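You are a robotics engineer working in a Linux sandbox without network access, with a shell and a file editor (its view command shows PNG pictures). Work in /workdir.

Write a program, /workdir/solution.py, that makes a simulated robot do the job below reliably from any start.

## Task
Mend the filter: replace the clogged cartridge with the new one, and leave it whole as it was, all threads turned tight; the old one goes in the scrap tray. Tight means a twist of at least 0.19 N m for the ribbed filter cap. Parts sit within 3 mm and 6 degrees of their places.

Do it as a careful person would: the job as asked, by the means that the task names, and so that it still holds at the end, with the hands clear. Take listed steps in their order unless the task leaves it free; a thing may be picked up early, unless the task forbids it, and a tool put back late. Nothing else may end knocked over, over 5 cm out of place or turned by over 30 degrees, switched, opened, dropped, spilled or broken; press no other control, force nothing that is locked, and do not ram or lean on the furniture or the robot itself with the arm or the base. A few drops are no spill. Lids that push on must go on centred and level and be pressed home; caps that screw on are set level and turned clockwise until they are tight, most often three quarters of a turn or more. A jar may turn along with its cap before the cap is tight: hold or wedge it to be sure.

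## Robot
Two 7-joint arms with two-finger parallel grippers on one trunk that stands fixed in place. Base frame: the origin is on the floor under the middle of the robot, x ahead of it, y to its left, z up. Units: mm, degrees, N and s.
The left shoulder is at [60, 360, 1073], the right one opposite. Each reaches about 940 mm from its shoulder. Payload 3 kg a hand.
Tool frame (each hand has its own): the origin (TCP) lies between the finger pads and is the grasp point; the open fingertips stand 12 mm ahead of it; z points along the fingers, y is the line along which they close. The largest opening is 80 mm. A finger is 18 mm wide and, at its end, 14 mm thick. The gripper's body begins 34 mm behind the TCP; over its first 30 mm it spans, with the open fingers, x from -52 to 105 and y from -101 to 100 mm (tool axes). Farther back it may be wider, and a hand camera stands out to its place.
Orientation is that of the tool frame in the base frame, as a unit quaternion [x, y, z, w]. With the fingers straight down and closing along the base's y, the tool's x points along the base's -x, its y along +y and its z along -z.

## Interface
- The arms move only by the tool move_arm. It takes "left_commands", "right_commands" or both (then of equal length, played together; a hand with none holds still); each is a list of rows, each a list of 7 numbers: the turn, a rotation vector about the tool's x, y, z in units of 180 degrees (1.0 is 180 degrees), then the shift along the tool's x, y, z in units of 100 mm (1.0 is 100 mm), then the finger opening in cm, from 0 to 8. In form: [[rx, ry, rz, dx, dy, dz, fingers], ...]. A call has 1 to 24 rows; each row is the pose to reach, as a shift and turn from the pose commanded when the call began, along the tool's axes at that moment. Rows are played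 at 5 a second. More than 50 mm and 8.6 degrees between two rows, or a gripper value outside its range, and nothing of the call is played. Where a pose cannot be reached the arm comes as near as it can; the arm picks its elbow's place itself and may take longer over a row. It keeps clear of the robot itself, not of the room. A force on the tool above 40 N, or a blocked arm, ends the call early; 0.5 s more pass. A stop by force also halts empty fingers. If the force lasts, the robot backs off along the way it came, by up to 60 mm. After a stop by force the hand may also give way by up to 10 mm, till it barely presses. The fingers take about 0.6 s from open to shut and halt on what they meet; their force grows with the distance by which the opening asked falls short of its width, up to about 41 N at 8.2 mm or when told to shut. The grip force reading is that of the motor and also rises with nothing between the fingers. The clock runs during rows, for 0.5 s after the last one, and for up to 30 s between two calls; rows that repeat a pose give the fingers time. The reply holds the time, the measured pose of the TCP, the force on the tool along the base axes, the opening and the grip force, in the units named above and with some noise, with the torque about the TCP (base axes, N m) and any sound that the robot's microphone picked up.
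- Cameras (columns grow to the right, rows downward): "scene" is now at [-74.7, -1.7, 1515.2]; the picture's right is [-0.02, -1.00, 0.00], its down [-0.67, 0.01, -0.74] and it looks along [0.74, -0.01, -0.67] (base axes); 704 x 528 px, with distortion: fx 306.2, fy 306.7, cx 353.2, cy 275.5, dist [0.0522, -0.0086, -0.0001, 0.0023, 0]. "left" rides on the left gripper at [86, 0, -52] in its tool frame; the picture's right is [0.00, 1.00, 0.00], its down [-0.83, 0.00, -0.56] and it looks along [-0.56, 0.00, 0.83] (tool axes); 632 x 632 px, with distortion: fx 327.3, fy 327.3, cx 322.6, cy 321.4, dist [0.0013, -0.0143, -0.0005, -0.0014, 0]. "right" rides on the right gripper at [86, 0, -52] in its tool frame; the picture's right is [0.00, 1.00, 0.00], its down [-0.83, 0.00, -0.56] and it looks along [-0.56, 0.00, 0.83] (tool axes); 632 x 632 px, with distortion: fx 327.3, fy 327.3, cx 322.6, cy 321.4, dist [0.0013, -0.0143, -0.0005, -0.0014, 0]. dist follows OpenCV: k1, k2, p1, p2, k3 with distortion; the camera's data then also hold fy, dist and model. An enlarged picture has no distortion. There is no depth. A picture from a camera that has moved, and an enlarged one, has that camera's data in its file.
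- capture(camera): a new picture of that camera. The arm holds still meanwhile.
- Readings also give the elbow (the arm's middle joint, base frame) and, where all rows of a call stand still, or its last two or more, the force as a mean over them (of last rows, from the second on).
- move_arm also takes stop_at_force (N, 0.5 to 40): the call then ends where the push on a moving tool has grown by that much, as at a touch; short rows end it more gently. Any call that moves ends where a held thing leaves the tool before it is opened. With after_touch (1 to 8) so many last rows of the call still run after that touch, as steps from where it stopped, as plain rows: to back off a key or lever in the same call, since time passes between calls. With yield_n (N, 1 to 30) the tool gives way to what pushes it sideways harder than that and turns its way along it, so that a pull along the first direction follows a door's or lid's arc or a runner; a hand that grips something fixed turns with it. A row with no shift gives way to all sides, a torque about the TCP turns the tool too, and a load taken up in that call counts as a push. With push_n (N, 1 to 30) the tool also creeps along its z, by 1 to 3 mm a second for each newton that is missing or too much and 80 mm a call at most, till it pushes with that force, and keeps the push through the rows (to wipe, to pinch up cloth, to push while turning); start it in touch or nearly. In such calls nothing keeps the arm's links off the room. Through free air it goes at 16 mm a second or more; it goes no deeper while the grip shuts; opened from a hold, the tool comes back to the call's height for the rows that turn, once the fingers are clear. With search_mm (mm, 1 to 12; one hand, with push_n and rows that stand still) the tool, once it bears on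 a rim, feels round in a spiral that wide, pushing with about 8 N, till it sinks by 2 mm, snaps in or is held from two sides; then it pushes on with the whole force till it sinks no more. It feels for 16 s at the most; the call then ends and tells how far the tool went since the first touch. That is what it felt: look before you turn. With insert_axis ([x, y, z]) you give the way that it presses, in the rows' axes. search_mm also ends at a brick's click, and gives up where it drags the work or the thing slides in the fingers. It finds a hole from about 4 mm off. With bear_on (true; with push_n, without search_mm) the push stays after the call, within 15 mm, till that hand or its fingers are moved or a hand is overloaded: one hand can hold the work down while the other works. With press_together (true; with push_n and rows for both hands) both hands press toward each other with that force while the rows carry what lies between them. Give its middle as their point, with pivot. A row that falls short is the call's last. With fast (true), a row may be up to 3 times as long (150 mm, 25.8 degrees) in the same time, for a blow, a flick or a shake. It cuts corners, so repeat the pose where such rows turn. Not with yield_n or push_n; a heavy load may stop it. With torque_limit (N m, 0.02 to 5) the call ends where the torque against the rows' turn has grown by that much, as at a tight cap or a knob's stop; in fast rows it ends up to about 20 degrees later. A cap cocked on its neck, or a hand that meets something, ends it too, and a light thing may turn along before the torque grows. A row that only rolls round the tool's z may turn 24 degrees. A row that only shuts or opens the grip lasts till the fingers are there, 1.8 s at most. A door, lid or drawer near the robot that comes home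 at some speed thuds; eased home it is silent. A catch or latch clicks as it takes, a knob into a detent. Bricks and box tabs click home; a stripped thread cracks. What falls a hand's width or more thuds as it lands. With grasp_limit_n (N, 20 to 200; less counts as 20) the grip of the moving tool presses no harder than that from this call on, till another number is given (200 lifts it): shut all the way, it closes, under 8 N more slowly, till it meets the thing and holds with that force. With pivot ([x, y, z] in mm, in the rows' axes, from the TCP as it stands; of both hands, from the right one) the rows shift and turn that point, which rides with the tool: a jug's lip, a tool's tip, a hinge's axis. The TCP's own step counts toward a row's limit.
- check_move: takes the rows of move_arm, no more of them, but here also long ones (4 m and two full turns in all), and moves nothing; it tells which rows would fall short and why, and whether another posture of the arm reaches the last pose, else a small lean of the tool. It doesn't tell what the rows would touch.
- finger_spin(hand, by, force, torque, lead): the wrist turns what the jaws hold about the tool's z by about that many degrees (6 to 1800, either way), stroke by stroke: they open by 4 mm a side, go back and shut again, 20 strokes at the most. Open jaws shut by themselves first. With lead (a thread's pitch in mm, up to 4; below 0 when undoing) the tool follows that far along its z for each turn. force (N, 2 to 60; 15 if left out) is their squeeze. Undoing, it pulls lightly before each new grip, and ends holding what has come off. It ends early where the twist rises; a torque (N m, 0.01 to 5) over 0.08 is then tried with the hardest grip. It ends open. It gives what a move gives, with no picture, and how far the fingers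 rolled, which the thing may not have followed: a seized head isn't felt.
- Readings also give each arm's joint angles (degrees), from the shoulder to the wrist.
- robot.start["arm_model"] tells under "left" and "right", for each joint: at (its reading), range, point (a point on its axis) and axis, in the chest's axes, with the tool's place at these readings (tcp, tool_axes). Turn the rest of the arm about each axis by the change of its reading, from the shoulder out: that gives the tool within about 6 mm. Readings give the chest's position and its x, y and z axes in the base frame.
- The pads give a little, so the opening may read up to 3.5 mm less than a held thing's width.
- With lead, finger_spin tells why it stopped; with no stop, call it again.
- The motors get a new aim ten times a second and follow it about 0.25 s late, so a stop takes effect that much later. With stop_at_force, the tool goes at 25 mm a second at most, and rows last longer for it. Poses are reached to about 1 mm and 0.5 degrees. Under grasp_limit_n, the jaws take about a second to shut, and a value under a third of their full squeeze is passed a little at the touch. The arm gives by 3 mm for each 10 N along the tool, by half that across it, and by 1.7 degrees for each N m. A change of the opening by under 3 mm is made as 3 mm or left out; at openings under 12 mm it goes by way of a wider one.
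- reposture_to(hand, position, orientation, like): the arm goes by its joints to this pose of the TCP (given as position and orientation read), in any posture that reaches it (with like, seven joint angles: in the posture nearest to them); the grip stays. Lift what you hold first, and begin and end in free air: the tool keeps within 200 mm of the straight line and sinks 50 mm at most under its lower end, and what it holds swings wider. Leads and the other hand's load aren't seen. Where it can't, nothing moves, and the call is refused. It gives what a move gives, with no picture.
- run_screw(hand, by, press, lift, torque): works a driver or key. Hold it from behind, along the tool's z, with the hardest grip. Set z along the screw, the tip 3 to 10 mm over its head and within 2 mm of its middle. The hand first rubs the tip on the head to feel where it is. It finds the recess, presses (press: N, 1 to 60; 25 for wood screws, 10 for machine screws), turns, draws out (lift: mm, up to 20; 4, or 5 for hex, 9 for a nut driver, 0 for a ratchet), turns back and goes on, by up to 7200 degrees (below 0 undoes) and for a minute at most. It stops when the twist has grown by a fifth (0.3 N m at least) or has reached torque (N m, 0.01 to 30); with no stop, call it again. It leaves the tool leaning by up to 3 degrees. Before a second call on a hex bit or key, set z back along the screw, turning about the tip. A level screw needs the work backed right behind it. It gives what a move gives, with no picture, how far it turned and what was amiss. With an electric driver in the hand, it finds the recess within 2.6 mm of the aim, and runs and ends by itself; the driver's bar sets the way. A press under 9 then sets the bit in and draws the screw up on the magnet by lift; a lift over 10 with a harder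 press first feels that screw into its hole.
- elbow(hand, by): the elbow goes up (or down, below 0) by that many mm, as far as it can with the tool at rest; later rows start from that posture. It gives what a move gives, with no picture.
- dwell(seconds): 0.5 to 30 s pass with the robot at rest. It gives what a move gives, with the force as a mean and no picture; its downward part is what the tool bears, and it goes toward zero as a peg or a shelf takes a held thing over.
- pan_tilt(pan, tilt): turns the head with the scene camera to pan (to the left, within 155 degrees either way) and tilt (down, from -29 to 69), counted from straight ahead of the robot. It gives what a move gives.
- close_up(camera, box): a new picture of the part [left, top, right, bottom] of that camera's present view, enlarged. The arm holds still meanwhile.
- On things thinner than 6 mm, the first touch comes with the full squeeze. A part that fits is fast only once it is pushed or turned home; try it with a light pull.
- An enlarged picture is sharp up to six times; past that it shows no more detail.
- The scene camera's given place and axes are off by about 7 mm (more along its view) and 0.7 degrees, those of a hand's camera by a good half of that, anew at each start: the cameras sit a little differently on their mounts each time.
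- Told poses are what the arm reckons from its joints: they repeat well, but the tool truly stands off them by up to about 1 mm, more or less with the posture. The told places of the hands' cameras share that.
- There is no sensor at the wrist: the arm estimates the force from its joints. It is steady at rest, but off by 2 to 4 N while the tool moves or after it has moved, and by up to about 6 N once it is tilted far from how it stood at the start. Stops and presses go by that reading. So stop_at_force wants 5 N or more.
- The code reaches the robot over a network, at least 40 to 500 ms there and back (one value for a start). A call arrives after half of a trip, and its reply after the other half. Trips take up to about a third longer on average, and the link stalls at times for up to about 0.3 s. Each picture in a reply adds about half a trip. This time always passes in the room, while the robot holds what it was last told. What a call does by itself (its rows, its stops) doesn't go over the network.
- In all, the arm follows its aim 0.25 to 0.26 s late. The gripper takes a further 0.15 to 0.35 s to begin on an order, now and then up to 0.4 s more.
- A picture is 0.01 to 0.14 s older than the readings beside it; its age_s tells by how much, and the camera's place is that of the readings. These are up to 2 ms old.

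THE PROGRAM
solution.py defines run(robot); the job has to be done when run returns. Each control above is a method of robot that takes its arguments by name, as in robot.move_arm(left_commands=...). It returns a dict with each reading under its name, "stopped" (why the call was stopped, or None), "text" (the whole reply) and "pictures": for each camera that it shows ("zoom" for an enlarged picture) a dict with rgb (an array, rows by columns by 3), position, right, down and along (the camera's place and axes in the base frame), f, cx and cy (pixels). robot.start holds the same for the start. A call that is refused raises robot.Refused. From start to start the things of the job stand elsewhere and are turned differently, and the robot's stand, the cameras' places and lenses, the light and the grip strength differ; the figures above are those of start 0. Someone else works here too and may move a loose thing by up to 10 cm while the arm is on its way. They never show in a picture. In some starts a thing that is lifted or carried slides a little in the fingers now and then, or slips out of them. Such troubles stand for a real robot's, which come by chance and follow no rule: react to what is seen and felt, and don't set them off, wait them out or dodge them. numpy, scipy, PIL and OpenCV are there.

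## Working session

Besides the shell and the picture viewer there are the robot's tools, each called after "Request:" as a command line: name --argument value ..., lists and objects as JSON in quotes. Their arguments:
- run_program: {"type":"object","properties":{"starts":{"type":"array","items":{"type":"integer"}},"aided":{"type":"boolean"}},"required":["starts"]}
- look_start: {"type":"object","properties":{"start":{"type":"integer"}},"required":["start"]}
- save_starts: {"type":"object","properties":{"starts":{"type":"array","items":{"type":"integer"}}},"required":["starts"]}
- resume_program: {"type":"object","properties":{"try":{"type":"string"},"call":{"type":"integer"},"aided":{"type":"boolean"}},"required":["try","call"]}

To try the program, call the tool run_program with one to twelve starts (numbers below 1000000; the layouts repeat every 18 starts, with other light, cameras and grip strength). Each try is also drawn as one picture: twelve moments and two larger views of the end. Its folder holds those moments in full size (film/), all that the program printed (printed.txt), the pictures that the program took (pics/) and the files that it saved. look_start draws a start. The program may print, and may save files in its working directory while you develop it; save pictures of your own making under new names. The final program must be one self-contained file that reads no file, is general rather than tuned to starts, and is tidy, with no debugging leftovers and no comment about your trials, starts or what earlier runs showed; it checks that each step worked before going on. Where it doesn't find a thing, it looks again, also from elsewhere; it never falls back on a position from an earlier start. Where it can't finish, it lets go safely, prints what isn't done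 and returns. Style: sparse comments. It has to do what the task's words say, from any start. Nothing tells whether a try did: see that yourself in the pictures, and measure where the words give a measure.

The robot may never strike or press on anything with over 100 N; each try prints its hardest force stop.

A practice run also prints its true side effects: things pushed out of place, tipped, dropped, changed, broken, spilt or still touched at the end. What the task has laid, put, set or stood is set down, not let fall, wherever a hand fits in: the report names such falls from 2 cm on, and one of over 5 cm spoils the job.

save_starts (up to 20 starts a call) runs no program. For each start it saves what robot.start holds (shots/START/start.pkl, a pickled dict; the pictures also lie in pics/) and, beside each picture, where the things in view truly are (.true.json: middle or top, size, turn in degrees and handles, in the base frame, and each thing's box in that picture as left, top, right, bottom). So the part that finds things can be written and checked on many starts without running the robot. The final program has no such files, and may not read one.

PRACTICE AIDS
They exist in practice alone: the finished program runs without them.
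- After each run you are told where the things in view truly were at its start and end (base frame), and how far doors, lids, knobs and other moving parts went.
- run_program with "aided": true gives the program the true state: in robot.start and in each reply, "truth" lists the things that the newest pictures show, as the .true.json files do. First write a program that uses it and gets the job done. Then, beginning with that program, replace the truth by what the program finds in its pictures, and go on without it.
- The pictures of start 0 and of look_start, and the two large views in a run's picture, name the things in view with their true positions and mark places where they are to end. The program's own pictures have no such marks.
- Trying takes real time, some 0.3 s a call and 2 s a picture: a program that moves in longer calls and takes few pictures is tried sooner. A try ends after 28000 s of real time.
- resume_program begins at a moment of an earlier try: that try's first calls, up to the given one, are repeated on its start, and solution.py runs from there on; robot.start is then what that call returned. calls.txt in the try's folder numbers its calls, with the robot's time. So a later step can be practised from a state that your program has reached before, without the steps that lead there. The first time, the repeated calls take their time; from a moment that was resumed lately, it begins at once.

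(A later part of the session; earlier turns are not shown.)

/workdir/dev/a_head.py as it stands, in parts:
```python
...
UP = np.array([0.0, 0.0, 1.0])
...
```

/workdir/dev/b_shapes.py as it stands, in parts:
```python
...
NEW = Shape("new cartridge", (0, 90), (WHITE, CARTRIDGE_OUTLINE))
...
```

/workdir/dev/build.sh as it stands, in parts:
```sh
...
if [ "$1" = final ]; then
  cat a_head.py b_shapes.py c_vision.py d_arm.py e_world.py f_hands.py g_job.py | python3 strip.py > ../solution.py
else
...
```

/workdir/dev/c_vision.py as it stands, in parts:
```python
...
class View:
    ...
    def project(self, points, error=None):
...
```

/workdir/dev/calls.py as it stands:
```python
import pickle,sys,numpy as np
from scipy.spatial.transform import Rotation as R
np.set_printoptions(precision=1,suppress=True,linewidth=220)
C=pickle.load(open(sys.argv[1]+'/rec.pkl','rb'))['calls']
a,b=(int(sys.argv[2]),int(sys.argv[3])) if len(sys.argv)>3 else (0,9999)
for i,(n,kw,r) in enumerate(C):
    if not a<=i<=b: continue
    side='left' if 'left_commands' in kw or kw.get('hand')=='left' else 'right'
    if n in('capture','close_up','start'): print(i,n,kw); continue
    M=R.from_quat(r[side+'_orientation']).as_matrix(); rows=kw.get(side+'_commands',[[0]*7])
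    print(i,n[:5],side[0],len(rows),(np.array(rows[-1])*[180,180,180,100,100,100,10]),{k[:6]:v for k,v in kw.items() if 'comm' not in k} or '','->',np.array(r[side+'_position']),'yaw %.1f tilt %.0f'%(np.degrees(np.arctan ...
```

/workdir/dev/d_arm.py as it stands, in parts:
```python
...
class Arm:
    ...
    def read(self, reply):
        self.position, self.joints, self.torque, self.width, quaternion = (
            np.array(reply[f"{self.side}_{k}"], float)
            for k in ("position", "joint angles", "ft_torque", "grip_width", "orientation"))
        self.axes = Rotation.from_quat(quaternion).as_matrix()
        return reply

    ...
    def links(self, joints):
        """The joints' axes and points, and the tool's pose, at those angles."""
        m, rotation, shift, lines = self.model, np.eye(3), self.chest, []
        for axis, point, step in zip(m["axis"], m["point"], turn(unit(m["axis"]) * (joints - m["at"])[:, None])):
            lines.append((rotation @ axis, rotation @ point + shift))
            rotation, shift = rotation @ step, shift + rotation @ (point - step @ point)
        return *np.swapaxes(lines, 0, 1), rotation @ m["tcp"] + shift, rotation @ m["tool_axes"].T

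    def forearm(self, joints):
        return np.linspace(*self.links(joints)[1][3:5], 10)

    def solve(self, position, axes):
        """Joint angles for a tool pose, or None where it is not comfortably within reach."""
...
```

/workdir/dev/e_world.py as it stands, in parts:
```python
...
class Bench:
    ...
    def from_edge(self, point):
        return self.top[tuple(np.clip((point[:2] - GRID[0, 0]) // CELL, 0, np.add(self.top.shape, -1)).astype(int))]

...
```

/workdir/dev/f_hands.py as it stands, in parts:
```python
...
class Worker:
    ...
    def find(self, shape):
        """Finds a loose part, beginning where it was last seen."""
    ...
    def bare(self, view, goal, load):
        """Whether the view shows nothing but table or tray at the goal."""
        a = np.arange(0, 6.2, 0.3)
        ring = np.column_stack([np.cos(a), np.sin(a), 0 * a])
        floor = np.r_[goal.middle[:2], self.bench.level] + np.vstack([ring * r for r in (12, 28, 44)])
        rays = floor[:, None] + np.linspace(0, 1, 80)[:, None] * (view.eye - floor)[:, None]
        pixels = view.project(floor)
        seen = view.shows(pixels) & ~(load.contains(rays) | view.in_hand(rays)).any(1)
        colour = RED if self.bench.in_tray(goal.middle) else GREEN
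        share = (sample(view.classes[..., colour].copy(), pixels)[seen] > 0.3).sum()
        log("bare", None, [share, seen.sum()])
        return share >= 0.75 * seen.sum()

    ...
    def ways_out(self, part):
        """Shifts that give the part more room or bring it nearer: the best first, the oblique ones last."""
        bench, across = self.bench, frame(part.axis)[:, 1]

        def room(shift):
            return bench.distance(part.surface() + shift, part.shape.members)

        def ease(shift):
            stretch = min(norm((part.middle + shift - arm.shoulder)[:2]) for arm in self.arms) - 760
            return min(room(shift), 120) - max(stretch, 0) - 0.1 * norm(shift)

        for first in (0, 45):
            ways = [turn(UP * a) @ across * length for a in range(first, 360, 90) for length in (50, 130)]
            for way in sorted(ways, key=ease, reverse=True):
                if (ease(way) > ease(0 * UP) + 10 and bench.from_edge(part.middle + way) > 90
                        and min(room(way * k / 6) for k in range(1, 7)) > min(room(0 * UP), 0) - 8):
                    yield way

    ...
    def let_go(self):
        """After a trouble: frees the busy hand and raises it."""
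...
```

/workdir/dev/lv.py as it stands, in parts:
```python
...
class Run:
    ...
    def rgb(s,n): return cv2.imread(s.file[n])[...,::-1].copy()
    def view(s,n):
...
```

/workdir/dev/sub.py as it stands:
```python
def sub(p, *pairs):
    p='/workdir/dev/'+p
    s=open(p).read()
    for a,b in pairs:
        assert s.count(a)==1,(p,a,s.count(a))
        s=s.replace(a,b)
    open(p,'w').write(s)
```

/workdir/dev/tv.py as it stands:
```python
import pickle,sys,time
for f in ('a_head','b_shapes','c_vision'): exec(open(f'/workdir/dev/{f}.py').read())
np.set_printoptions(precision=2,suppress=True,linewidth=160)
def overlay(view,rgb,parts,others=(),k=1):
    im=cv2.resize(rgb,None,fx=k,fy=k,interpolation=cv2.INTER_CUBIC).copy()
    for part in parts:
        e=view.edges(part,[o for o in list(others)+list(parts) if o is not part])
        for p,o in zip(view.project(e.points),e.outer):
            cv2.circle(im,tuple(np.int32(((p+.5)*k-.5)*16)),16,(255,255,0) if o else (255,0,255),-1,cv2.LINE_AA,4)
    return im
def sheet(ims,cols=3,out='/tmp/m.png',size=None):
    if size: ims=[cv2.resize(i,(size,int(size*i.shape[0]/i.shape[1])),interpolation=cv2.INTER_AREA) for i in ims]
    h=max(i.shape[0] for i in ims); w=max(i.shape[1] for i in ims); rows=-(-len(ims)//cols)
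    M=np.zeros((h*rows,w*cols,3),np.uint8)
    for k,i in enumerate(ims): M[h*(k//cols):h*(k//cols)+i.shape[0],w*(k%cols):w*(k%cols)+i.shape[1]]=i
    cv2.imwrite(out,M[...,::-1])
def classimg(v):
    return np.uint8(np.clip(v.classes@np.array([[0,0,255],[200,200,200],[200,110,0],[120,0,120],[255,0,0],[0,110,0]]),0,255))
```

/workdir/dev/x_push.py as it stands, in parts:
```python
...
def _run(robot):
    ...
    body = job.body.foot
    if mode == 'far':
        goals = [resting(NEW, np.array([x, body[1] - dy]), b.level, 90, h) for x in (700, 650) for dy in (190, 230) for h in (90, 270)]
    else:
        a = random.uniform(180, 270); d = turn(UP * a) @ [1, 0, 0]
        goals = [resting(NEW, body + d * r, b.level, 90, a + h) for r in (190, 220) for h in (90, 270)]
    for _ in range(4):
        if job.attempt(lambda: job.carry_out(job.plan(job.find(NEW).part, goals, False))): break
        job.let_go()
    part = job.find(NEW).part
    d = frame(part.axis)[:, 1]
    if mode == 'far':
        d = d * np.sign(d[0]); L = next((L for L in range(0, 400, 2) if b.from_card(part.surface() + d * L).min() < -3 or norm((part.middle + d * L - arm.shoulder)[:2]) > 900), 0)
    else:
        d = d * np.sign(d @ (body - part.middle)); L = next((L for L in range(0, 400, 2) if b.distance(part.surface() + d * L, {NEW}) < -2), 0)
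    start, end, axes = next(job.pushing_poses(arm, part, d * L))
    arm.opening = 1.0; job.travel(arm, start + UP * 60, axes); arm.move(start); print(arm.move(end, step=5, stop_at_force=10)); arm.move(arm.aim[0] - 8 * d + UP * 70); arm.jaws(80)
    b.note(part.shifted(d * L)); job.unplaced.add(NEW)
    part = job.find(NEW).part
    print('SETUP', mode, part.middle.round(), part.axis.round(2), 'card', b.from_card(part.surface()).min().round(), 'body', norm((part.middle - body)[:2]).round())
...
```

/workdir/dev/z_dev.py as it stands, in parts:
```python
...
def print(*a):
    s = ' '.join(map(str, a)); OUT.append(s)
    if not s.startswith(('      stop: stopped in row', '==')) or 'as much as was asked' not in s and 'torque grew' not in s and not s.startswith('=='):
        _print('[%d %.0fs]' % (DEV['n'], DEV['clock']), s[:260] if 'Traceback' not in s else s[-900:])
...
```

Request:
run_program --starts '[100,102,104,110,20,21,1,3]' --aided true

```text
start 100: the program ran to its end; ended at 482 s after 232 calls; force stops 0; side effects: none; picture: runs/028_start100/film.png
truly, at the start (base frame, mm): washer filter body middle [738.0, 26.0, 802.0], turned -122.0 degrees; cartridge middle [886.0, -87.0, 794.0], turned -103.0 degrees; ribbed filter cap middle [738.0, 26.0, 882.0], turned -122.0 degrees; clogged cartridge middle [738.0, 26.0, 837.0], turned -122.0 degrees; scrap tray top [670.0, 360.0, 744.0], turned -90.0 degrees; scrap tray middle [670.0, 360.0, 757.0], turned -90.0 degrees
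truly, at the end (base frame, mm): washer filter body middle [739.0, 28.0, 802.0], turned -121.0 degrees; cartridge middle [539.0, -329.0, 794.0], turned 135.0 degrees; ribbed filter cap middle [739.0, 28.0, 882.0], turned -121.0 degrees
[77 151s] extra {'right hand out of reach, approached as far as the arm can': 'row 10 (row 10: the arm is stretched; short by 3.0 mm and 0.0 degrees)'}
[77 151s] Trouble: the right arm fell short.
[78 154s]       stop: stopped in row 13 (right hand): the held thing left the tool; the commanded pose is now the measured one
[78 154s] Trouble: the new cartridge slipped out of the fingers.
[95 184s] extra {'left hand would fall short': 'row 21, 22, 23 (row 21: joint 7 at its end (1 is at the shoulder); short by 5.0 mm and 57.0 degrees; another posture of the arm reaches the last pose)'}
[109 212s] Trouble: the place for the new cartridge is not free.
[160 318s] extra {'left hand would fall short': 'row 22, 23 (row 22: joint 2, 7 at its end (1 is at the shoulder); short by 9.0 mm and 110.0 degrees; another posture of the arm reaches the last pose)'}
[175 357s] stopped in row 9 (right hand): the force on the tool changed by as much as was asked; the commanded pose now lies on the row's line, as far along as the tool got
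[183 369s] SETUP near [724. -81. 757.] [-0.93  0.37 -0.01] card 149.0 body 108.0
[232 482s] RECOVERED
[232 482s] 189  380s push    new car [724. -81. 757.] 90* err [-0.6  0.4  1.4] 90* [ -47.91 -120.85    0.      0.31    0.49   -0.82]
[232 482s] cpu 17 clock 481.5 MB 402

start 102: the program ran to its end; ended at 248 s after 135 calls; force stops 0; side effects: none; picture: runs/028_start102/film.png
truly, at the start (base frame, mm): washer filter body middle [689.0, -165.0, 802.0], turned -15.0 degrees; cartridge middle [515.0, -397.0, 794.0], turned -129.0 degrees; ribbed filter cap middle [689.0, -165.0, 882.0], turned -15.0 degrees; clogged cartridge middle [689.0, -165.0, 837.0], turned -15.0 degrees; scrap tray top [620.0, 210.0, 744.0], turned -90.0 degrees; scrap tray middle [620.0, 210.0, 757.0], turned -90.0 degrees
truly, at the end (base frame, mm): washer filter body middle [689.0, -165.0, 802.0], turned -15.0 degrees; cartridge middle [540.0, -330.0, 794.0], turned 105.0 degrees; ribbed filter cap middle [689.0, -165.0, 882.0], turned -15.0 degrees; clogged cartridge middle [689.0, -165.0, 837.0], turned -15.0 degrees; scrap tray top [620.0, 210.0, 744.0], turned -90.0 degrees; scrap tray middle [620.0, 210.0, 757.0], turned -90.0 degrees
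[95 178s] None
[109 200s] SETUP far [ 876. -407.  758.] [0.93 0.38 0.  ] card 150.0 body 305.0
[135 248s] RECOVERED
[135 248s] 
[135 248s] cpu 12 clock 247.7 MB 398

start 104: the program ran to its end; ended at 313 s after 153 calls; force stops 0; side effects: none; picture: runs/028_start104/film.png
truly, at the start (base frame, mm): washer filter body middle [655.0, 52.0, 802.0], turned -103.0 degrees; cartridge middle [605.0, -134.0, 794.0], turned -36.0 degrees; ribbed filter cap middle [655.0, 52.0, 882.0], turned -103.0 degrees; clogged cartridge middle [655.0, 52.0, 837.0], turned -103.0 degrees; scrap tray top [670.0, 310.0, 744.0], turned -90.0 degrees; scrap tray middle [670.0, 310.0, 757.0], turned -90.0 degrees; filter leaflet middle [952.0, -164.0, 873.0], turned -87.0 degrees
truly, at the end (base frame, mm): washer filter body middle [655.0, 52.0, 802.0], turned -103.0 degrees; cartridge middle [539.0, -331.0, 794.0], turned -135.0 degrees; ribbed filter cap middle [655.0, 52.0, 882.0], turned -103.0 degrees; clogged cartridge middle [655.0, 52.0, 837.0], turned -103.0 degrees; scrap tray top [670.0, 310.0, 744.0], turned -90.0 degrees; filter leaflet middle [954.0, -164.0, 873.0], turned -87.0 degrees; scrap tray middle [670.0, 310.0, 757.0], turned -90.0 degrees
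[82 154s] extra {'right hand would fall short': 'row 21, 22, 23 (row 21: joint 7 at its end (1 is at the shoulder); short by 1.0 mm and 112.0 degrees; another posture of the arm reaches the last pose)'}
[95 186s] None
[106 206s] SETUP far [ 842. -125.  759.] [-0.07  1.   -0.01] card -1.0 body 257.0
[153 313s] RECOVERED
[153 313s] 116  224s push    new car [ 842. -125.  759.] 90* err [-0.   0.1  3.1] 90* [-129.71   -8.74    0.      0.55    0.17   -0.82]
[153 313s] cpu 15 clock 312.8 MB 402

start 110: the program ran to its end; ended at 292 s after 139 calls; force stops 0; side effects: none; picture: runs/028_start110/film.png
truly, at the start (base frame, mm): washer filter body middle [676.0, -34.0, 802.0], turned -95.0 degrees; cartridge middle [772.0, -208.0, 794.0], turned 131.0 degrees; ribbed filter cap middle [676.0, -34.0, 882.0], turned -95.0 degrees; clogged cartridge middle [676.0, -34.0, 837.0], turned -95.0 degrees; scrap tray top [720.0, 210.0, 744.0], turned -90.0 degrees
truly, at the end (base frame, mm): 
[89 180s] None
[97 192s] SETUP near [ 655. -129.  759.] [ 1.   -0.1   0.01] card 215.0 body 98.0
[139 292s] RECOVERED
[139 292s] 103  205s push    new car [ 654. -129.  758.] 91* err [0.3 0.3 1.5] 90* [ -12.82 -129.37    0.      0.24    0.09   -0.97]
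[139 292s] cpu 13 clock 292.1 MB 399

start 20: the program ran to its end; ended at 474 s after 260 calls; force stops 0; side effects: none; picture: runs/028_start20/film.png
truly, at the start (base frame, mm): washer filter body middle [676.0, -34.0, 802.0], turned -95.0 degrees; cartridge middle [772.0, -208.0, 794.0], turned 131.0 degrees; ribbed filter cap middle [676.0, -34.0, 882.0], turned -95.0 degrees; clogged cartridge middle [676.0, -34.0, 837.0], turned -95.0 degrees; scrap tray top [720.0, 210.0, 744.0], turned -90.0 degrees; scrap tray middle [720.0, 210.0, 757.0], turned -90.0 degrees
truly, at the end (base frame, mm): washer filter body middle [676.0, -34.0, 802.0], turned -95.0 degrees; cartridge middle [539.0, -330.0, 794.0], turned -79.0 degrees; ribbed filter cap middle [676.0, -34.0, 882.0], turned -95.0 degrees; clogged cartridge middle [676.0, -34.0, 837.0], turned -95.0 degrees; scrap tray top [720.0, 210.0, 744.0], turned -90.0 degrees
[74 126s] Trouble: the place for the new cartridge is not free.
[103 176s]       stop: stopped in row 5 (right hand): the held thing left the tool; the commanded pose is now the measured one
[103 176s] Trouble: the new cartridge slipped out of the fingers.
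[128 220s] Trouble: the place for the new cartridge is not free.
[136 236s]       stop: stopped in row 7 (right hand): the held thing left the tool; the commanded pose is now the measured one
[136 236s] Trouble: the new cartridge slipped out of the fingers.
[157 276s] Trouble: the place for the new cartridge is not free.
[184 336s] None
[217 394s] SETUP near [ 704. -185.  758.] [0.92 0.39 0.  ] card 182.0 body 153.0
[227 415s] Trouble: the new cartridge has moved.
[230 420s] extra {'right hand would fall short': 'row 9, 10, 11, 12, 13, 14, 15, 16, 17, 18, 19, 20, 21, 22, 23 (row 9: joint 5, 6 at its end (1 is at the shoulder); short by 3.0 mm and 9.0 degrees; another posture of the arm reaches the last pose)'}
[260 474s] RECOVERED
[260 474s] 
[260 474s] cpu 32 clock 473.7 MB 398

start 21: the program ran to its end; ended at 528 s after 191 calls; force stops 0; side effects: none; picture: runs/028_start21/film.png
truly, at the start (base frame, mm): washer filter body middle [759.0, -148.0, 802.0], turned -152.0 degrees; cartridge middle [719.0, -304.0, 794.0], turned 58.0 degrees; ribbed filter cap middle [759.0, -148.0, 882.0], turned -152.0 degrees; clogged cartridge middle [759.0, -148.0, 837.0], turned -152.0 degrees; scrap tray top [720.0, 260.0, 744.0], turned -90.0 degrees
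truly, at the end (base frame, mm): washer filter body middle [759.0, -148.0, 802.0], turned -152.0 degrees; cartridge middle [950.0, -517.0, 756.0], turned 179.0 degrees; ribbed filter cap middle [759.0, -148.0, 882.0], turned -143.0 degrees; clogged cartridge middle [759.0, -148.0, 837.0], turned -152.0 degrees; scrap tray top [720.0, 260.0, 744.0], turned -90.0 degrees; filter leaflet middle [1090.0, -149.0, 873.0], turned -100.0 degrees
[92 192s] None
[100 207s] SETUP far [ 946. -334.  757.] [-0.03  1.   -0.  ] card -3.0 body 263.0
[110 230s]       stop: stopped in row 12 (right hand): the arm was blocked (forearm on something outside); the commanded pose is now the measured one
[110 230s] extra {'the right forearm leant on something, up to 46 N': ''}
[111 236s] extra {'the right forearm leant on something, up to 17 N': ''}
[129 277s]       stop: stopped in row 20 (right hand): the arm was blocked (forearm on something outside); the commanded pose is now the measured one
[129 277s] extra {'the right forearm leant on something, up to 30 N': ''}
[130 282s] extra {'the right forearm leant on something, up to 11 N': ''}
[149 326s] extra {'the right forearm leant on something, up to 14 N': ''}
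[150 332s] extra {'the right forearm leant on something, up to 10 N': ''}
[173 405s] Trouble: the new cartridge cannot be gripped where it is.
[181 449s] Trouble: the new cartridge cannot be gripped where it is.
[189 494s] Trouble: the new cartridge cannot be gripped where it is.
[191 528s] 106  219s push    new car [ 946. -334.  757.] 90* err [-0.5  0.1  1.2] 90* [   3.63 -129.95    0.      0.57    0.02   -0.82]
125  264s push    new car [ 946. -334.  757.] 90* err [-0.4  0.3  1.2] 90* [   3.46 -129.95    0.      0.57    0.02   -0.82]
144  310s 
[191 528s] cpu 165 clock 528.2 MB 398

start 1: the program ran to its end; ended at 370 s after 196 calls; force stops 1, the hardest at 40 N; side effects: filter cartridge is still touched; picture: runs/028_start1/film.png
truly, at the start (base frame, mm): washer filter body middle [578.0, -100.0, 802.0], turned -73.0 degrees; cartridge middle [604.0, -290.0, 794.0], turned -173.0 degrees; ribbed filter cap middle [578.0, -100.0, 882.0], turned -73.0 degrees; clogged cartridge middle [578.0, -100.0, 837.0], turned -73.0 degrees; scrap tray top [620.0, 260.0, 744.0], turned -90.0 degrees; scrap tray middle [620.0, 260.0, 757.0], turned -90.0 degrees
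truly, at the end (base frame, mm): washer filter body middle [578.0, -100.0, 802.0], turned -73.0 degrees; cartridge middle [520.0, -271.0, 794.0], turned -172.0 degrees; ribbed filter cap middle [578.0, -100.0, 882.0], turned -73.0 degrees; clogged cartridge middle [578.0, -100.0, 837.0], turned -73.0 degrees; scrap tray top [620.0, 260.0, 744.0], turned -90.0 degrees; filter leaflet middle [850.0, -213.0, 873.0], turned -93.0 degrees; scrap tray middle [620.0, 260.0, 757.0], turned -90.0 degrees
[74 132s] Trouble: the place for the new cartridge is not free.
[107 197s] Trouble: the place for the new cartridge is not free.
[140 263s] Trouble: the place for the new cartridge is not free.
[173 329s] Trouble: the place for the new cartridge is not free.
[196 369s]       stop: stopped in row 3 (right hand): the force on the tool passed its limit at 40 N (the readings are from after the stop); the commanded pose is now the measured one
[196 369s] Traceback (most recent call last):
  File "solution.py", line 1588, in run
    _run(Spy(robot))
    ~~~~^^^^^^^^^^^^
  File "solution.py", line 1619, in _run
    arm.opening = 1.0; job.travel(arm, start + UP * 60, axes); arm.move(start); print(arm.move(end, step=5, stop_at_force=10)); arm.move(arm.aim[0] - 8 * d + UP * 70); arm.jaws(80)
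                                                               ~~~~~~~~^^^^^^^
  File "solution.py", line 511, in move
    raise Trouble(f"the {self.side} arm was stopped")
<run_path>.Trouble: the right arm was stopped

[196 369s] cpu 12 clock 369.4 MB 402

start 3: the program ran to its end; ended at 270 s after 140 calls; force stops 0; side effects: none; picture: runs/028_start3/film.png
truly, at the start (base frame, mm): washer filter body middle [759.0, -148.0, 802.0], turned -152.0 degrees; cartridge middle [719.0, -304.0, 794.0], turned 58.0 degrees; ribbed filter cap middle [759.0, -148.0, 882.0], turned -152.0 degrees; clogged cartridge middle [759.0, -148.0, 837.0], turned -152.0 degrees; scrap tray top [720.0, 260.0, 744.0], turned -90.0 degrees; scrap tray middle [720.0, 260.0, 757.0], turned -90.0 degrees
truly, at the end (base frame, mm): washer filter body middle [759.0, -148.0, 802.0], turned -152.0 degrees; cartridge middle [539.0, -330.0, 794.0], turned -148.0 degrees; ribbed filter cap middle [759.0, -148.0, 882.0], turned -152.0 degrees; clogged cartridge middle [759.0, -148.0, 837.0], turned -152.0 degrees; scrap tray top [720.0, 260.0, 744.0], turned -90.0 degrees
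[92 171s] stopped in row 4 (right hand): the force on the tool changed by as much as was asked; the commanded pose now lies on the row's line, as far along as the tool got
[100 185s] SETUP near [ 658. -197.  758.] [-0.47  0.88  0.01] card 252.0 body 113.0
[140 270s] RECOVERED
[140 270s] 106  196s push    new car [ 658. -197.  758.] 90* err [0.7 0.  1.2] 90* [-44.19 -23.39   0.     0.25   0.07  -0.97]
[140 270s] cpu 12 clock 269.8 MB 398
```

```bash
cd /workdir; python3 dev/calls.py runs/028_start21 104 113 x | cut -c1-200; python3 - <<'EOF'
exec(open('/workdir/dev/lv.py').read())
import types
r=Run('runs/028_start21'); arm=Arm(types.SimpleNamespace(start=r.calls[0][2]),'right')
for n in (108,110,129,149):
    c=r.calls[n][2]; q=np.array(c['right_joint angles']); print(n,q,c['right_elbow'],c['right_position']); print(arm.links(q)[1][3:].round())
    ax=Rotation.from_quat(c['right_orientation']).as_matrix(); print(' nominal',arm.solve(np.array(c['right_position']),ax))
EOF
grep -E "bare|held|Trouble" runs/028_start1/log.txt | head; grep -E "bare" runs/028_start20/log.txt runs/028_start100/log.txt; ls runs/028_start21/film
```

```text
108 [  1.2  71.5   9.7  51.4 -22.5  23.8  17.8] [384.9, -339.0, 1096.0] [936.4, -257.9, 838.7]
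[[ 385. -339. 1096.]
 [ 750. -290.  960.]
 [ 750. -290.  960.]
 [ 879. -259.  920.]]
 nominal [ 6.73 70.68 -0.19 52.38 -6.65 22.37 10.41]
110 [  1.4  74.5   9.5  47.5 -22.   23.8  17.2] [385.9, -338.1, 1079.1] [941.2, -260.7, 828.7]
[[ 386. -338. 1079.]
 [ 753. -292.  948.]
 [ 753. -292.  948.]
 [ 883. -263.  910.]]
 nominal [ 6.57 73.77 -0.28 48.48 -6.67 22.45 10.72]
129 [  0.2  79.5  12.5  43.1 -27.1  24.   18.8] [385.0, -341.1, 1050.8] [938.8, -263.4, 798.0]
[[ 385. -341. 1051.]
 [ 752. -296.  919.]
 [ 752. -296.  919.]
 [ 881. -265.  879.]]
 nominal [ 6.47 78.05 -0.45 45.02 -7.   21.91 10.86]
149 [ -0.9  83.6  17.   38.9 -33.   25.5  20.2] [383.0, -341.0, 1030.0] [935.9, -258.9, 777.7]
[[ 383. -341. 1030.]
 [ 751. -295.  901.]
 [ 751. -295.  901.]
 [ 879. -261.  860.]]
 nominal [ 6.77 81.18 -0.44 42.05 -6.56 22.19 10.58]
 74  132s held    new car [ 387. -111.  882.] 90* err [-0.5 -0.1 -0.4] 90* [ 0.81  0.11  0.67 -0.35]
 74  132s bare    [0. 2.]
Trouble: the place for the new cartridge is not free.
 81  147s held    new car [ 520. -269.  921.] 0* err [0.1 1.  1.3] 0* [ 0.66 -0.    0.96  0.75]
 81  147s bare    [0. 0.]
 83  150s held    new car [ 520. -269.  820.] 1* err [0.4 0.9 1.1] 0* [0.72 0.21 0.7  0.13]
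107  197s held    new car [ 387. -112.  881.] 90* err [-0.6 -0.8 -0.6] 90* [ 0.81 -0.34  0.66 -0.19]
107  197s bare    [0. 3.]
Trouble: the place for the new cartridge is not free.
114  212s held    new car [ 520. -269.  921.] 0* err [0.1 0.9 1. ] 0* [0.67 0.63 1.2  0.76]
runs/028_start20/log.txt: 74  126s bare    [0. 5.]
runs/028_start20/log.txt: 81  140s bare    [0. 0.]
runs/028_start20/log.txt:128  220s bare    [0. 5.]
runs/028_start20/log.txt:135  234s bare    [0. 0.]
runs/028_start20/log.txt:157  276s bare    [0. 5.]
runs/028_start20/log.txt:164  290s bare    [0. 0.]
runs/028_start20/log.txt:253  461s bare    [0. 0.]
runs/028_start100/log.txt: 72  140s bare    [2. 2.]
runs/028_start100/log.txt:109  212s bare    [1. 3.]
runs/028_start100/log.txt:114  224s bare    [0. 0.]
runs/028_start100/log.txt:152  304s bare    [4. 5.]
runs/028_start100/log.txt:225  467s bare    [0. 0.]
00_0s.png
01_19s.png
02_44s.png
03_74s.png
04_99s.png
05_126s.png
06_152s.png
07_192s.png
08_241s.png
09_304s.png
10_394s.png
11_528s.pngTraceback (most recent call last):
  File "/workdir/dev/calls.py", line 10, in <module>
    M=R.from_quat(r[side+'_orientation']).as_matrix(); rows=kw.get(side+'_commands',[[0]*7])
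                  ~^^^^^^^^^^^^^^^^^^^^^
KeyError: 'right_orientation'
```

View /workdir/runs/028_start21/film.png

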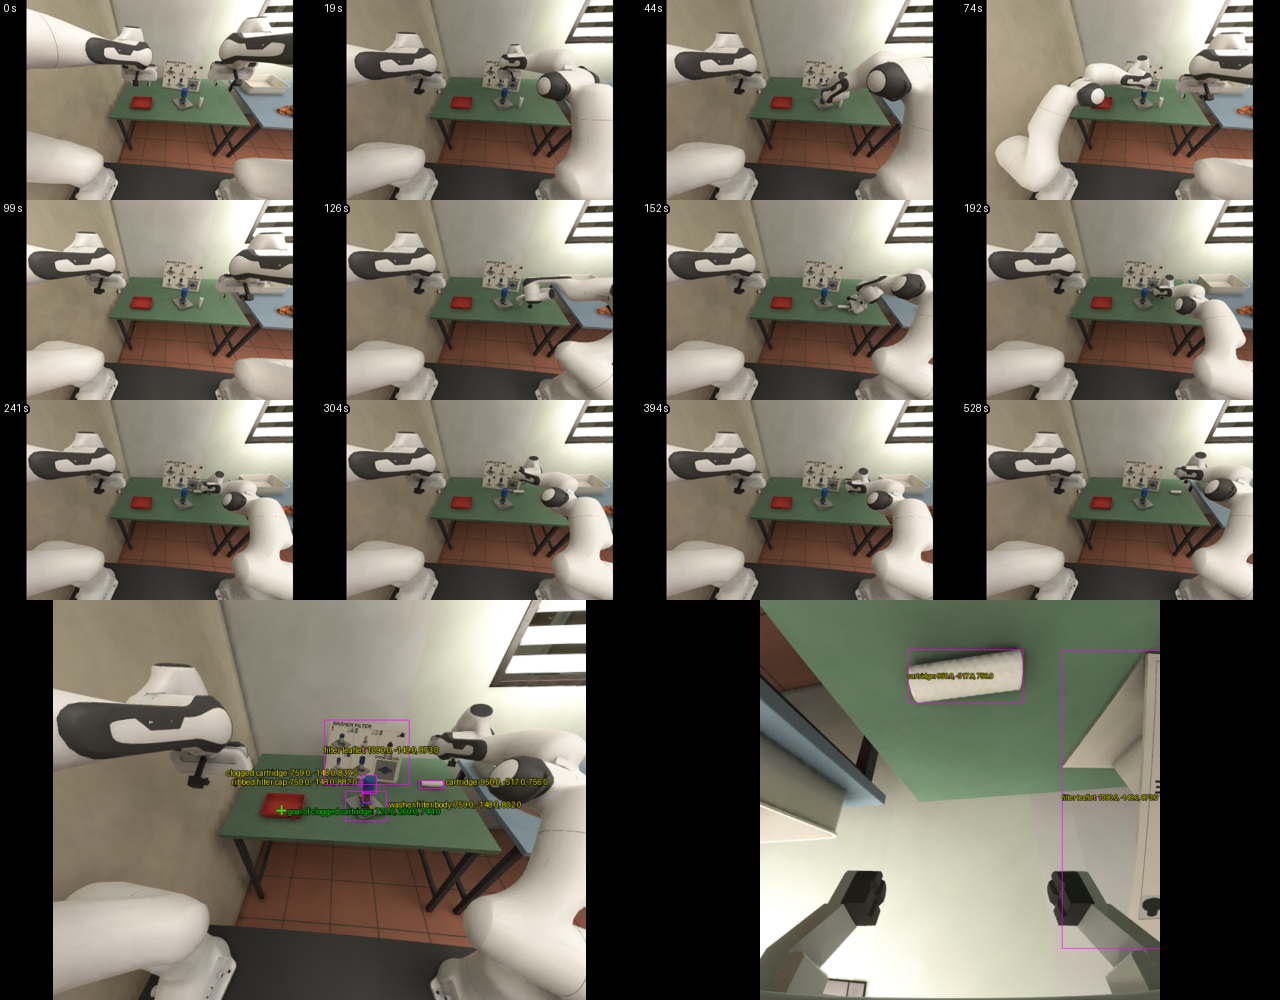

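```bash
cd /workdir; sed -i 's/^for \(.*\) in \(.*\):$/&/' dev/calls.py; cat dev/calls.py; grep -h bare runs/021_start20[0-3]/log.txt | head -8; python3 - <<'EOF'
exec(open('/workdir/dev/lv.py').read())
import types
r=Run('runs/028_start21'); R=types.SimpleNamespace(start=r.calls[0][2])
n=[l[1] for l in r.logged if l[0]=='new'][0]; v=r.view(n); im=cv2.resize(r.rgb(n),None,fx=2,fy=2)[...,::-1].copy()
c=next(c[2] for c in r.calls[n::-1] if 'left_position' in c[2])
for side in ('left','right'):
    arm=Arm(R,side); print(arm.model['range'].tolist()); sp,pts,*_=arm.links(np.array(c[side+'_joint angles'])); print(side,sp[5],pts[4],pts[5])
    for k,col in ((0,(0,255,0)),(55,(0,0,255)),(125,(0,0,255)),(-55,(255,0,0)),(-125,(255,0,0))):
        cv2.circle(im,tuple(np.int32(v.project(pts[4]+k*sp[5])*2)),5,col,-1)
    for p in np.linspace(pts[3],pts[4],8): cv2.circle(im,tuple(np.int32(v.project(p)*2)),3,(0,255,0),-1)
arm=Arm(R,'right'); print(arm.links(np.array(r.calls[110][2]['right_joint angles']))[0][5])
cv2.imwrite('/tmp/m.png',im[:700])
EOF
```

```text
import pickle,sys,numpy as np
from scipy.spatial.transform import Rotation as R
np.set_printoptions(precision=1,suppress=True,linewidth=220)
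C=pickle.load(open(sys.argv[1]+'/rec.pkl','rb'))['calls']
a,b=(int(sys.argv[2]),int(sys.argv[3])) if len(sys.argv)>3 else (0,9999)
for i,(n,kw,r) in enumerate(C):
    if not a<=i<=b: continue
    side='left' if 'left_commands' in kw or kw.get('hand')=='left' else 'right'
    if n in('capture','close_up','start'): print(i,n,kw); continue
    M=R.from_quat(r[side+'_orientation']).as_matrix(); rows=kw.get(side+'_commands',[[0]*7])
    print(i,n[:5],side[0],len(rows),(np.array(rows[-1])*[180,180,180,100,100,100,10]),{k[:6]:v for k,v in kw.items() if 'comm' not in k} or '','->',np.array(r[side+'_position']),'yaw %.1f tilt %.0f'%(np.degrees(np.arctan2(-M[0,1],M[1,1])),np.degrees(np.arccos(min(1,-M[2,2])))),'w',r[side+'_grip_width'],'F',r[side+'_wrist_force'],'Tz',r[side+'_ft_torque'][2],np.int32(r[side+'_joint angles']) if len(sys.argv)!=5 else '',(r['stopped'] or '')[:30])
 82  176s bare    [63. 63.]
108  227s bare    [63. 63.]
 85  187s bare    [63. 63.]
111  243s bare    [63. 63.]
 84  198s bare    [62. 63.]
110  255s bare    [63. 63.]
 84  186s bare    [63. 63.]
113  253s bare    [61. 63.]
[[-164.0, 164.0], [-99.0, 99.0], [-164.0, 164.0], [6.0, 174.0], [-164.0, 164.0], [-33.0, 179.0], [-209.0, 119.0]]
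left [ 0.1  1.  -0. ] [ 333.79  349.28 1327.62] [ 333.79  349.28 1327.62]
[[-164.0, 164.0], [-99.0, 99.0], [-164.0, 164.0], [6.0, 174.0], [-164.0, 164.0], [-33.0, 179.0], [-209.0, 119.0]]
right [-0.05  1.    0.  ] [ 331.69 -344.97 1326.5 ] [ 331.69 -344.97 1326.5 ]
[-0.26  0.95 -0.17]
```

View /tmp/m.png

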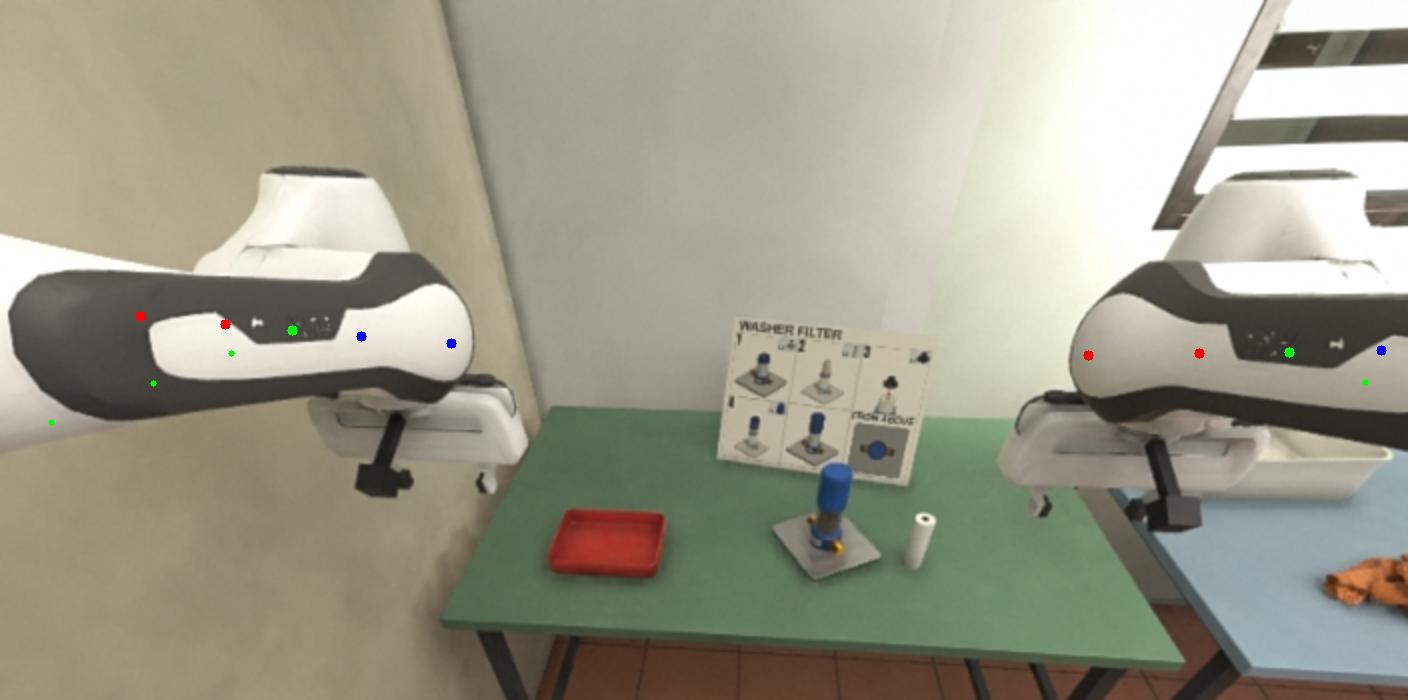

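```bash
cd /workdir/dev; python3 - <<'EOF'
exec(open('sub.py').read())
sub('d_arm.py',('''        return np.linspace(*self.links(joints)[1][3:5], 10)
''','''        """Points along the forearm and along the bar on its inner side."""
        spins, points = self.links(joints)[:2]
        line = np.linspace(*points[3:5], 10)
        return np.vstack([line, line[5:] - math.copysign(58, self.shoulder[1]) * spins[5]])
'''))
sub('f_hands.py',
('''        return share >= 0.75 * seen.sum()''','''        return share >= 0.75 * seen.sum() or seen.sum() < 15'''),
('''        """Whether the view shows nothing but table or tray at the goal."""''','''        """Whether the view shows nothing but table or tray at the goal, as far as it shows the goal."""'''),
('''                if (ease(way) > ease(0 * UP) + 10 and bench.from_edge(part.middle + way) > 90
''','''                if (ease(way) > ease(0 * UP) + 10
                        and bench.from_edge(part.middle + way) > min(bench.from_edge(part.middle) - 20, 90)
'''))
sub('calls.py',("if n in('capture','close_up','start'): print(i,n,kw); continue","if n in('capture','close_up','start','check_move'): print(i,n,kw if n!='check_move' else r['text'][:60]); continue"))
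sub('x_push.py',("""        job.let_go()
    part = job.find(NEW).part
    d =""","""        job.let_go()
    else: return
    part = job.find(NEW).part
    d ="""))
EOF
cd ..; python3 dev/calls.py runs/028_start100 62 82 x | cut -c1-200;  python3 dev/calls.py runs/028_start20 96 104 x | cut -c1-200; python3 dev/calls.py runs/028_start20 128 137 x | cut -c1-200; grep -B6 -A3 "has moved" runs/028_start20/log.txt | cut -c1-200
```

```text
62 move_ r 14 [-23.3 -48.8 -23.1 -11.9  -0.8  36.8  54.9]  -> [885.  -87.2 883.8] yaw 50.0 tilt 70 w 54.9 F [-0.6, 0.1, 0.6] Tz 0.34  
63 capture {'camera': 'right'}
64 move_ r 13 [-0.  -0.  -0.1 42.3 -0.1 15.4 54.9] {'stop_a': 9} -> [885.4 -87.2 839. ] yaw 50.0 tilt 70 w 54.9 F [0.3, 0.3, 1.4] Tz 0.34  
65 move_ r 2 [0. 0. 0. 0. 0. 0. 0.] {'grasp_': 200} -> [885.4 -87.2 839.2] yaw 50.5 tilt 70 w 32.7 F [0.2, 0.6, 1.1] Tz 0.31  
66 move_ r 10 [  0.    0.    0.  -11.3   0.   -4.1   0. ] {'stop_a': 10} -> [885.1 -87.  850.9] yaw 50.5 tilt 70 w 32.7 F [-0.3, 0.6, 0.6] Tz 0.19  
67 move_ r 4 [  0.    0.    0.  -16.9  -0.1  -6.1   0. ]  -> [885.2 -87.6 868.9] yaw 50.5 tilt 70 w 32.7 F [-0.1, 1.0, 0.6] Tz 0.22  
68 check_move every row is in reach
69 move_ r 11 [   0.     0.     0.  -103.5    0.3  -37.6    0. ]  -> [884.6 -87.  978.4] yaw 50.5 tilt 70 w 32.7 F [-1.0, 0.4, 0.6] Tz 0.29  
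70 move_ r 24 [  26.3   82.1   56.    47.3   42.2 -130.2    0. ]  -> [ 764.9 -165.3  979. ] yaw -5.2 tilt 19 w 32.7 F [-0.6, 0.4, -0.7] Tz 0.04  
71 move_ r 10 [  0.5   0.4   0.3 -32.6  -1.4  91.6   0. ]  -> [ 766.1 -164.3  881.1] yaw -5.2 tilt 19 w 32.7 F [-1.4, -0.1, 0.4] Tz 0.1  
72 capture {'camera': 'right'}
73 move_ r 10 [  0.4   0.   -0.1 -33.5  -1.3  92.9   0. ]  -> [ 767.1 -163.8  782.4] yaw -5.1 tilt 19 w 32.7 F [-0.4, -0.1, -0.2] Tz 0.04  
74 capture {'camera': 'right'}
75 move_ r 4 [ 0.2  0.5  0.1 -1.5 -0.9  5.2  0. ]  -> [ 766.8 -165.1  777.3] yaw -5.2 tilt 19 w 32.7 F [-0.6, 0.4, -0.7] Tz 0.07  
76 move_ r 6 [ 0.   0.   0.  -4.4 -0.  12.1  0. ] {'stop_a': 7} -> [ 765.8 -164.9  764.1] yaw -5.1 tilt 20 w 32.7 F [0.3, -0.4, 0.0] Tz -0.04  
77 move_ r 14 [ 0.   0.   0.  -4.8 -0.  13.3  0. ] {'stop_a': 6} -> [ 765.3 -164.9  757.2] yaw -5.1 tilt 20 w 32.7 F [-0.1, -0.2, 4.8] Tz -0.01  
78 move_ r 18 [   0.     0.     0.    64.1    1.7 -179.7    0. ]  -> [ 764.8 -165.4  910.5] yaw -5.1 tilt 20 w 0.0 F [-0.6, 0.3, -0.7] Tz -0.07  stopped in row 13 (right hand)
79 move_ r 2 [ 0.  0.  0.  0.  0.  0. 30.]  -> [ 764.6 -165.1  911. ] yaw -5.1 tilt 20 w 30.0 F [-0.7, 0.1, -0.4] Tz -0.08  
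80 move_ r 6 [  0.    0.    0.   16.4   0.4 -46.1  30. ]  -> [ 763.5 -165.2  958.8] yaw -5.1 tilt 20 w 30.0 F [-0.5, 0.3, 0.0] Tz -0.11  
81 check_move every row is in reach
82 move_ r 23 [ 17.6 -13.8 -99.3 -19.2  -0.5  52.8  30. ]  -> [ 765.4 -164.7  903.2] yaw 95.3 tilt 0 w 30.0 F [-0.4, 0.4, 0.3] Tz 0.13  
96 move_ r 15 [-14.5 -48.6 -31.   -0.   -0.1  33.6  54.9]  -> [ 640.7 -210.9  885.4] yaw 47.8 tilt 50 w 54.8 F [1.4, -0.3, 0.5] Tz -0.03  
97 capture {'camera': 'right'}
98 move_ r 13 [ 0.1 -0.  -0.  34.5  0.  28.7 54.9] {'stop_a': 9} -> [ 640.3 -211.4  840.6] yaw 47.8 tilt 50 w 54.8 F [0.6, -1.1, 0.4] Tz 0.04  
99 move_ r 2 [0. 0. 0. 0. 0. 0. 0.] {'grasp_': 200} -> [ 640.3 -211.4  840.6] yaw 47.8 tilt 50 w 32.4 F [0.6, -1.2, 0.4] Tz 0.04  
100 move_ r 10 [ 0.   0.   0.  -9.2  0.  -7.7  0. ] {'stop_a': 10} -> [ 640.5 -211.   853.1] yaw 47.8 tilt 50 w 32.4 F [0.9, -1.6, -0.1] Tz 0.03  
101 move_ r 4 [  0.    0.    0.  -13.6   0.1 -11.6   0. ]  -> [ 640.  -211.4  870.6] yaw 47.8 tilt 50 w 32.4 F [0.9, -1.0, -0.3] Tz -0.02  
102 check_move every row is in reach
103 move_ r 11 [  0.    0.    0.  -84.2   0.4 -70.7   0. ]  -> [ 639.3 -211.9  930.9] yaw 47.8 tilt 50 w 0.0 F [0.9, -0.4, 0.0] Tz -0.06  stopped in row 5 (right hand):
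104 move_ r 2 [ 0.  0.  0.  0.  0.  0. 30.]  -> [ 639.4 -211.8  930.8] yaw 47.8 tilt 50 w 30.0 F [0.9, -0.4, 0.1] Tz -0.07  
128 capture {'camera': 'right'}
129 move_ r 8 [  0.    0.    0.   43.2  -0.  -51.5   0. ]  -> [ 493.3 -104.6  949.9] yaw -82.9 tilt 40 w 32.4 F [0.3, -0.8, 0.2] Tz -0.14  
130 check_move every row is in reach
131 move_ r 5 [  0.    0.    0.   19.2  -0.  -22.9   0. ]  -> [ 493.6 -104.8  980.2] yaw -82.7 tilt 40 w 32.4 F [-0.2, -1.7, -0.1] Tz -0.11  
132 move_ r 24 [ -17.4  -26.7 -102.1  -69.9   95.7  -58.7    0. ]  -> [ 600.2 -183.2  979.8] yaw 21.5 tilt 45 w 32.4 F [-0.4, -0.3, -0.7] Tz -0.02  
133 move_ r 10 [  6.1  -7.9 -37.1 -32.2 -34.5  -1.7   0. ]  -> [ 638.1 -211.2  980.3] yaw 44.8 tilt 50 w 32.4 F [0.7, -1.7, -0.5] Tz 0.2  
134 move_ r 5 [-0.1 -0.1 -0.  11.1 -0.1  9.3  0. ]  -> [ 638.1 -210.9  966.2] yaw 44.8 tilt 50 w 32.4 F [1.2, -2.3, 0.3] Tz 0.22  
135 capture {'camera': 'right'}
136 move_ r 11 [-0.   0.4 -0.1 77.8  0.2 64.   0. ]  -> [ 638.7 -211.3  894.2] yaw 45.2 tilt 50 w 4.2 F [1.5, -1.4, -0.3] Tz 0.23  stopped in row 7 (right hand):
137 move_ r 2 [ 0.  0.  0.  0.  0.  0. 30.]  -> [ 638.6 -211.2  894.2] yaw 45.0 tilt 50 w 30.0 F [1.5, -1.3, -0.3] Tz 0.24  
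214  389s first   new car [ 703. -185.  758.] 90* err [-0.6  0.3  1.3] 90* [0.82 0.82 0.45 0.35 0.35 0.29 0.23]
217  394s study   new car [ 704. -185.  758.] 90* err [-0.4  0.3  1.5] 90* [0.81 0.8 ]
SETUP near [ 704. -185.  758.] [0.92 0.39 0.  ] card 182.0 body 153.0
220  399s first   new car [ 704. -184.  758.] 90* err [-0.2  0.5  1.4] 90* [0.82 0.82 0.47 0.45 0.35 0.31 0.27]
223  405s study   new car [ 704. -185.  758.] 90* err [-0.2  0.5  1.5] 90* [0.81 0.81]
227  415s there   new car [ 704. -184.  758.] 90* err [64.6 12.7  1.5] 90* [ 0.1  -0.2   0.18  0.  ]
Trouble: the new cartridge has moved.
extra {'right hand would fall short': 'row 9, 10, 11, 12, 13, 14, 15, 16, 17, 18, 19, 20, 21, 22, 23 (row 9: joint 5, 6 at its end (1 is at the shoulder); short by 3.0 mm and 9.0 degrees; another post
235  428s first   new car [ 638. -196.  757.] 87* err [-1.4  0.7  0.3] 90* [0.21 0.82 0.82 0.48 0.37 0.36 0.3 ]
238  431s first   new car [ 639. -197.  758.] 90* err [0.4 0.3 1.3] 90* [0.83 0.82 0.82 0.42 0.4  0.4  0.29]
```

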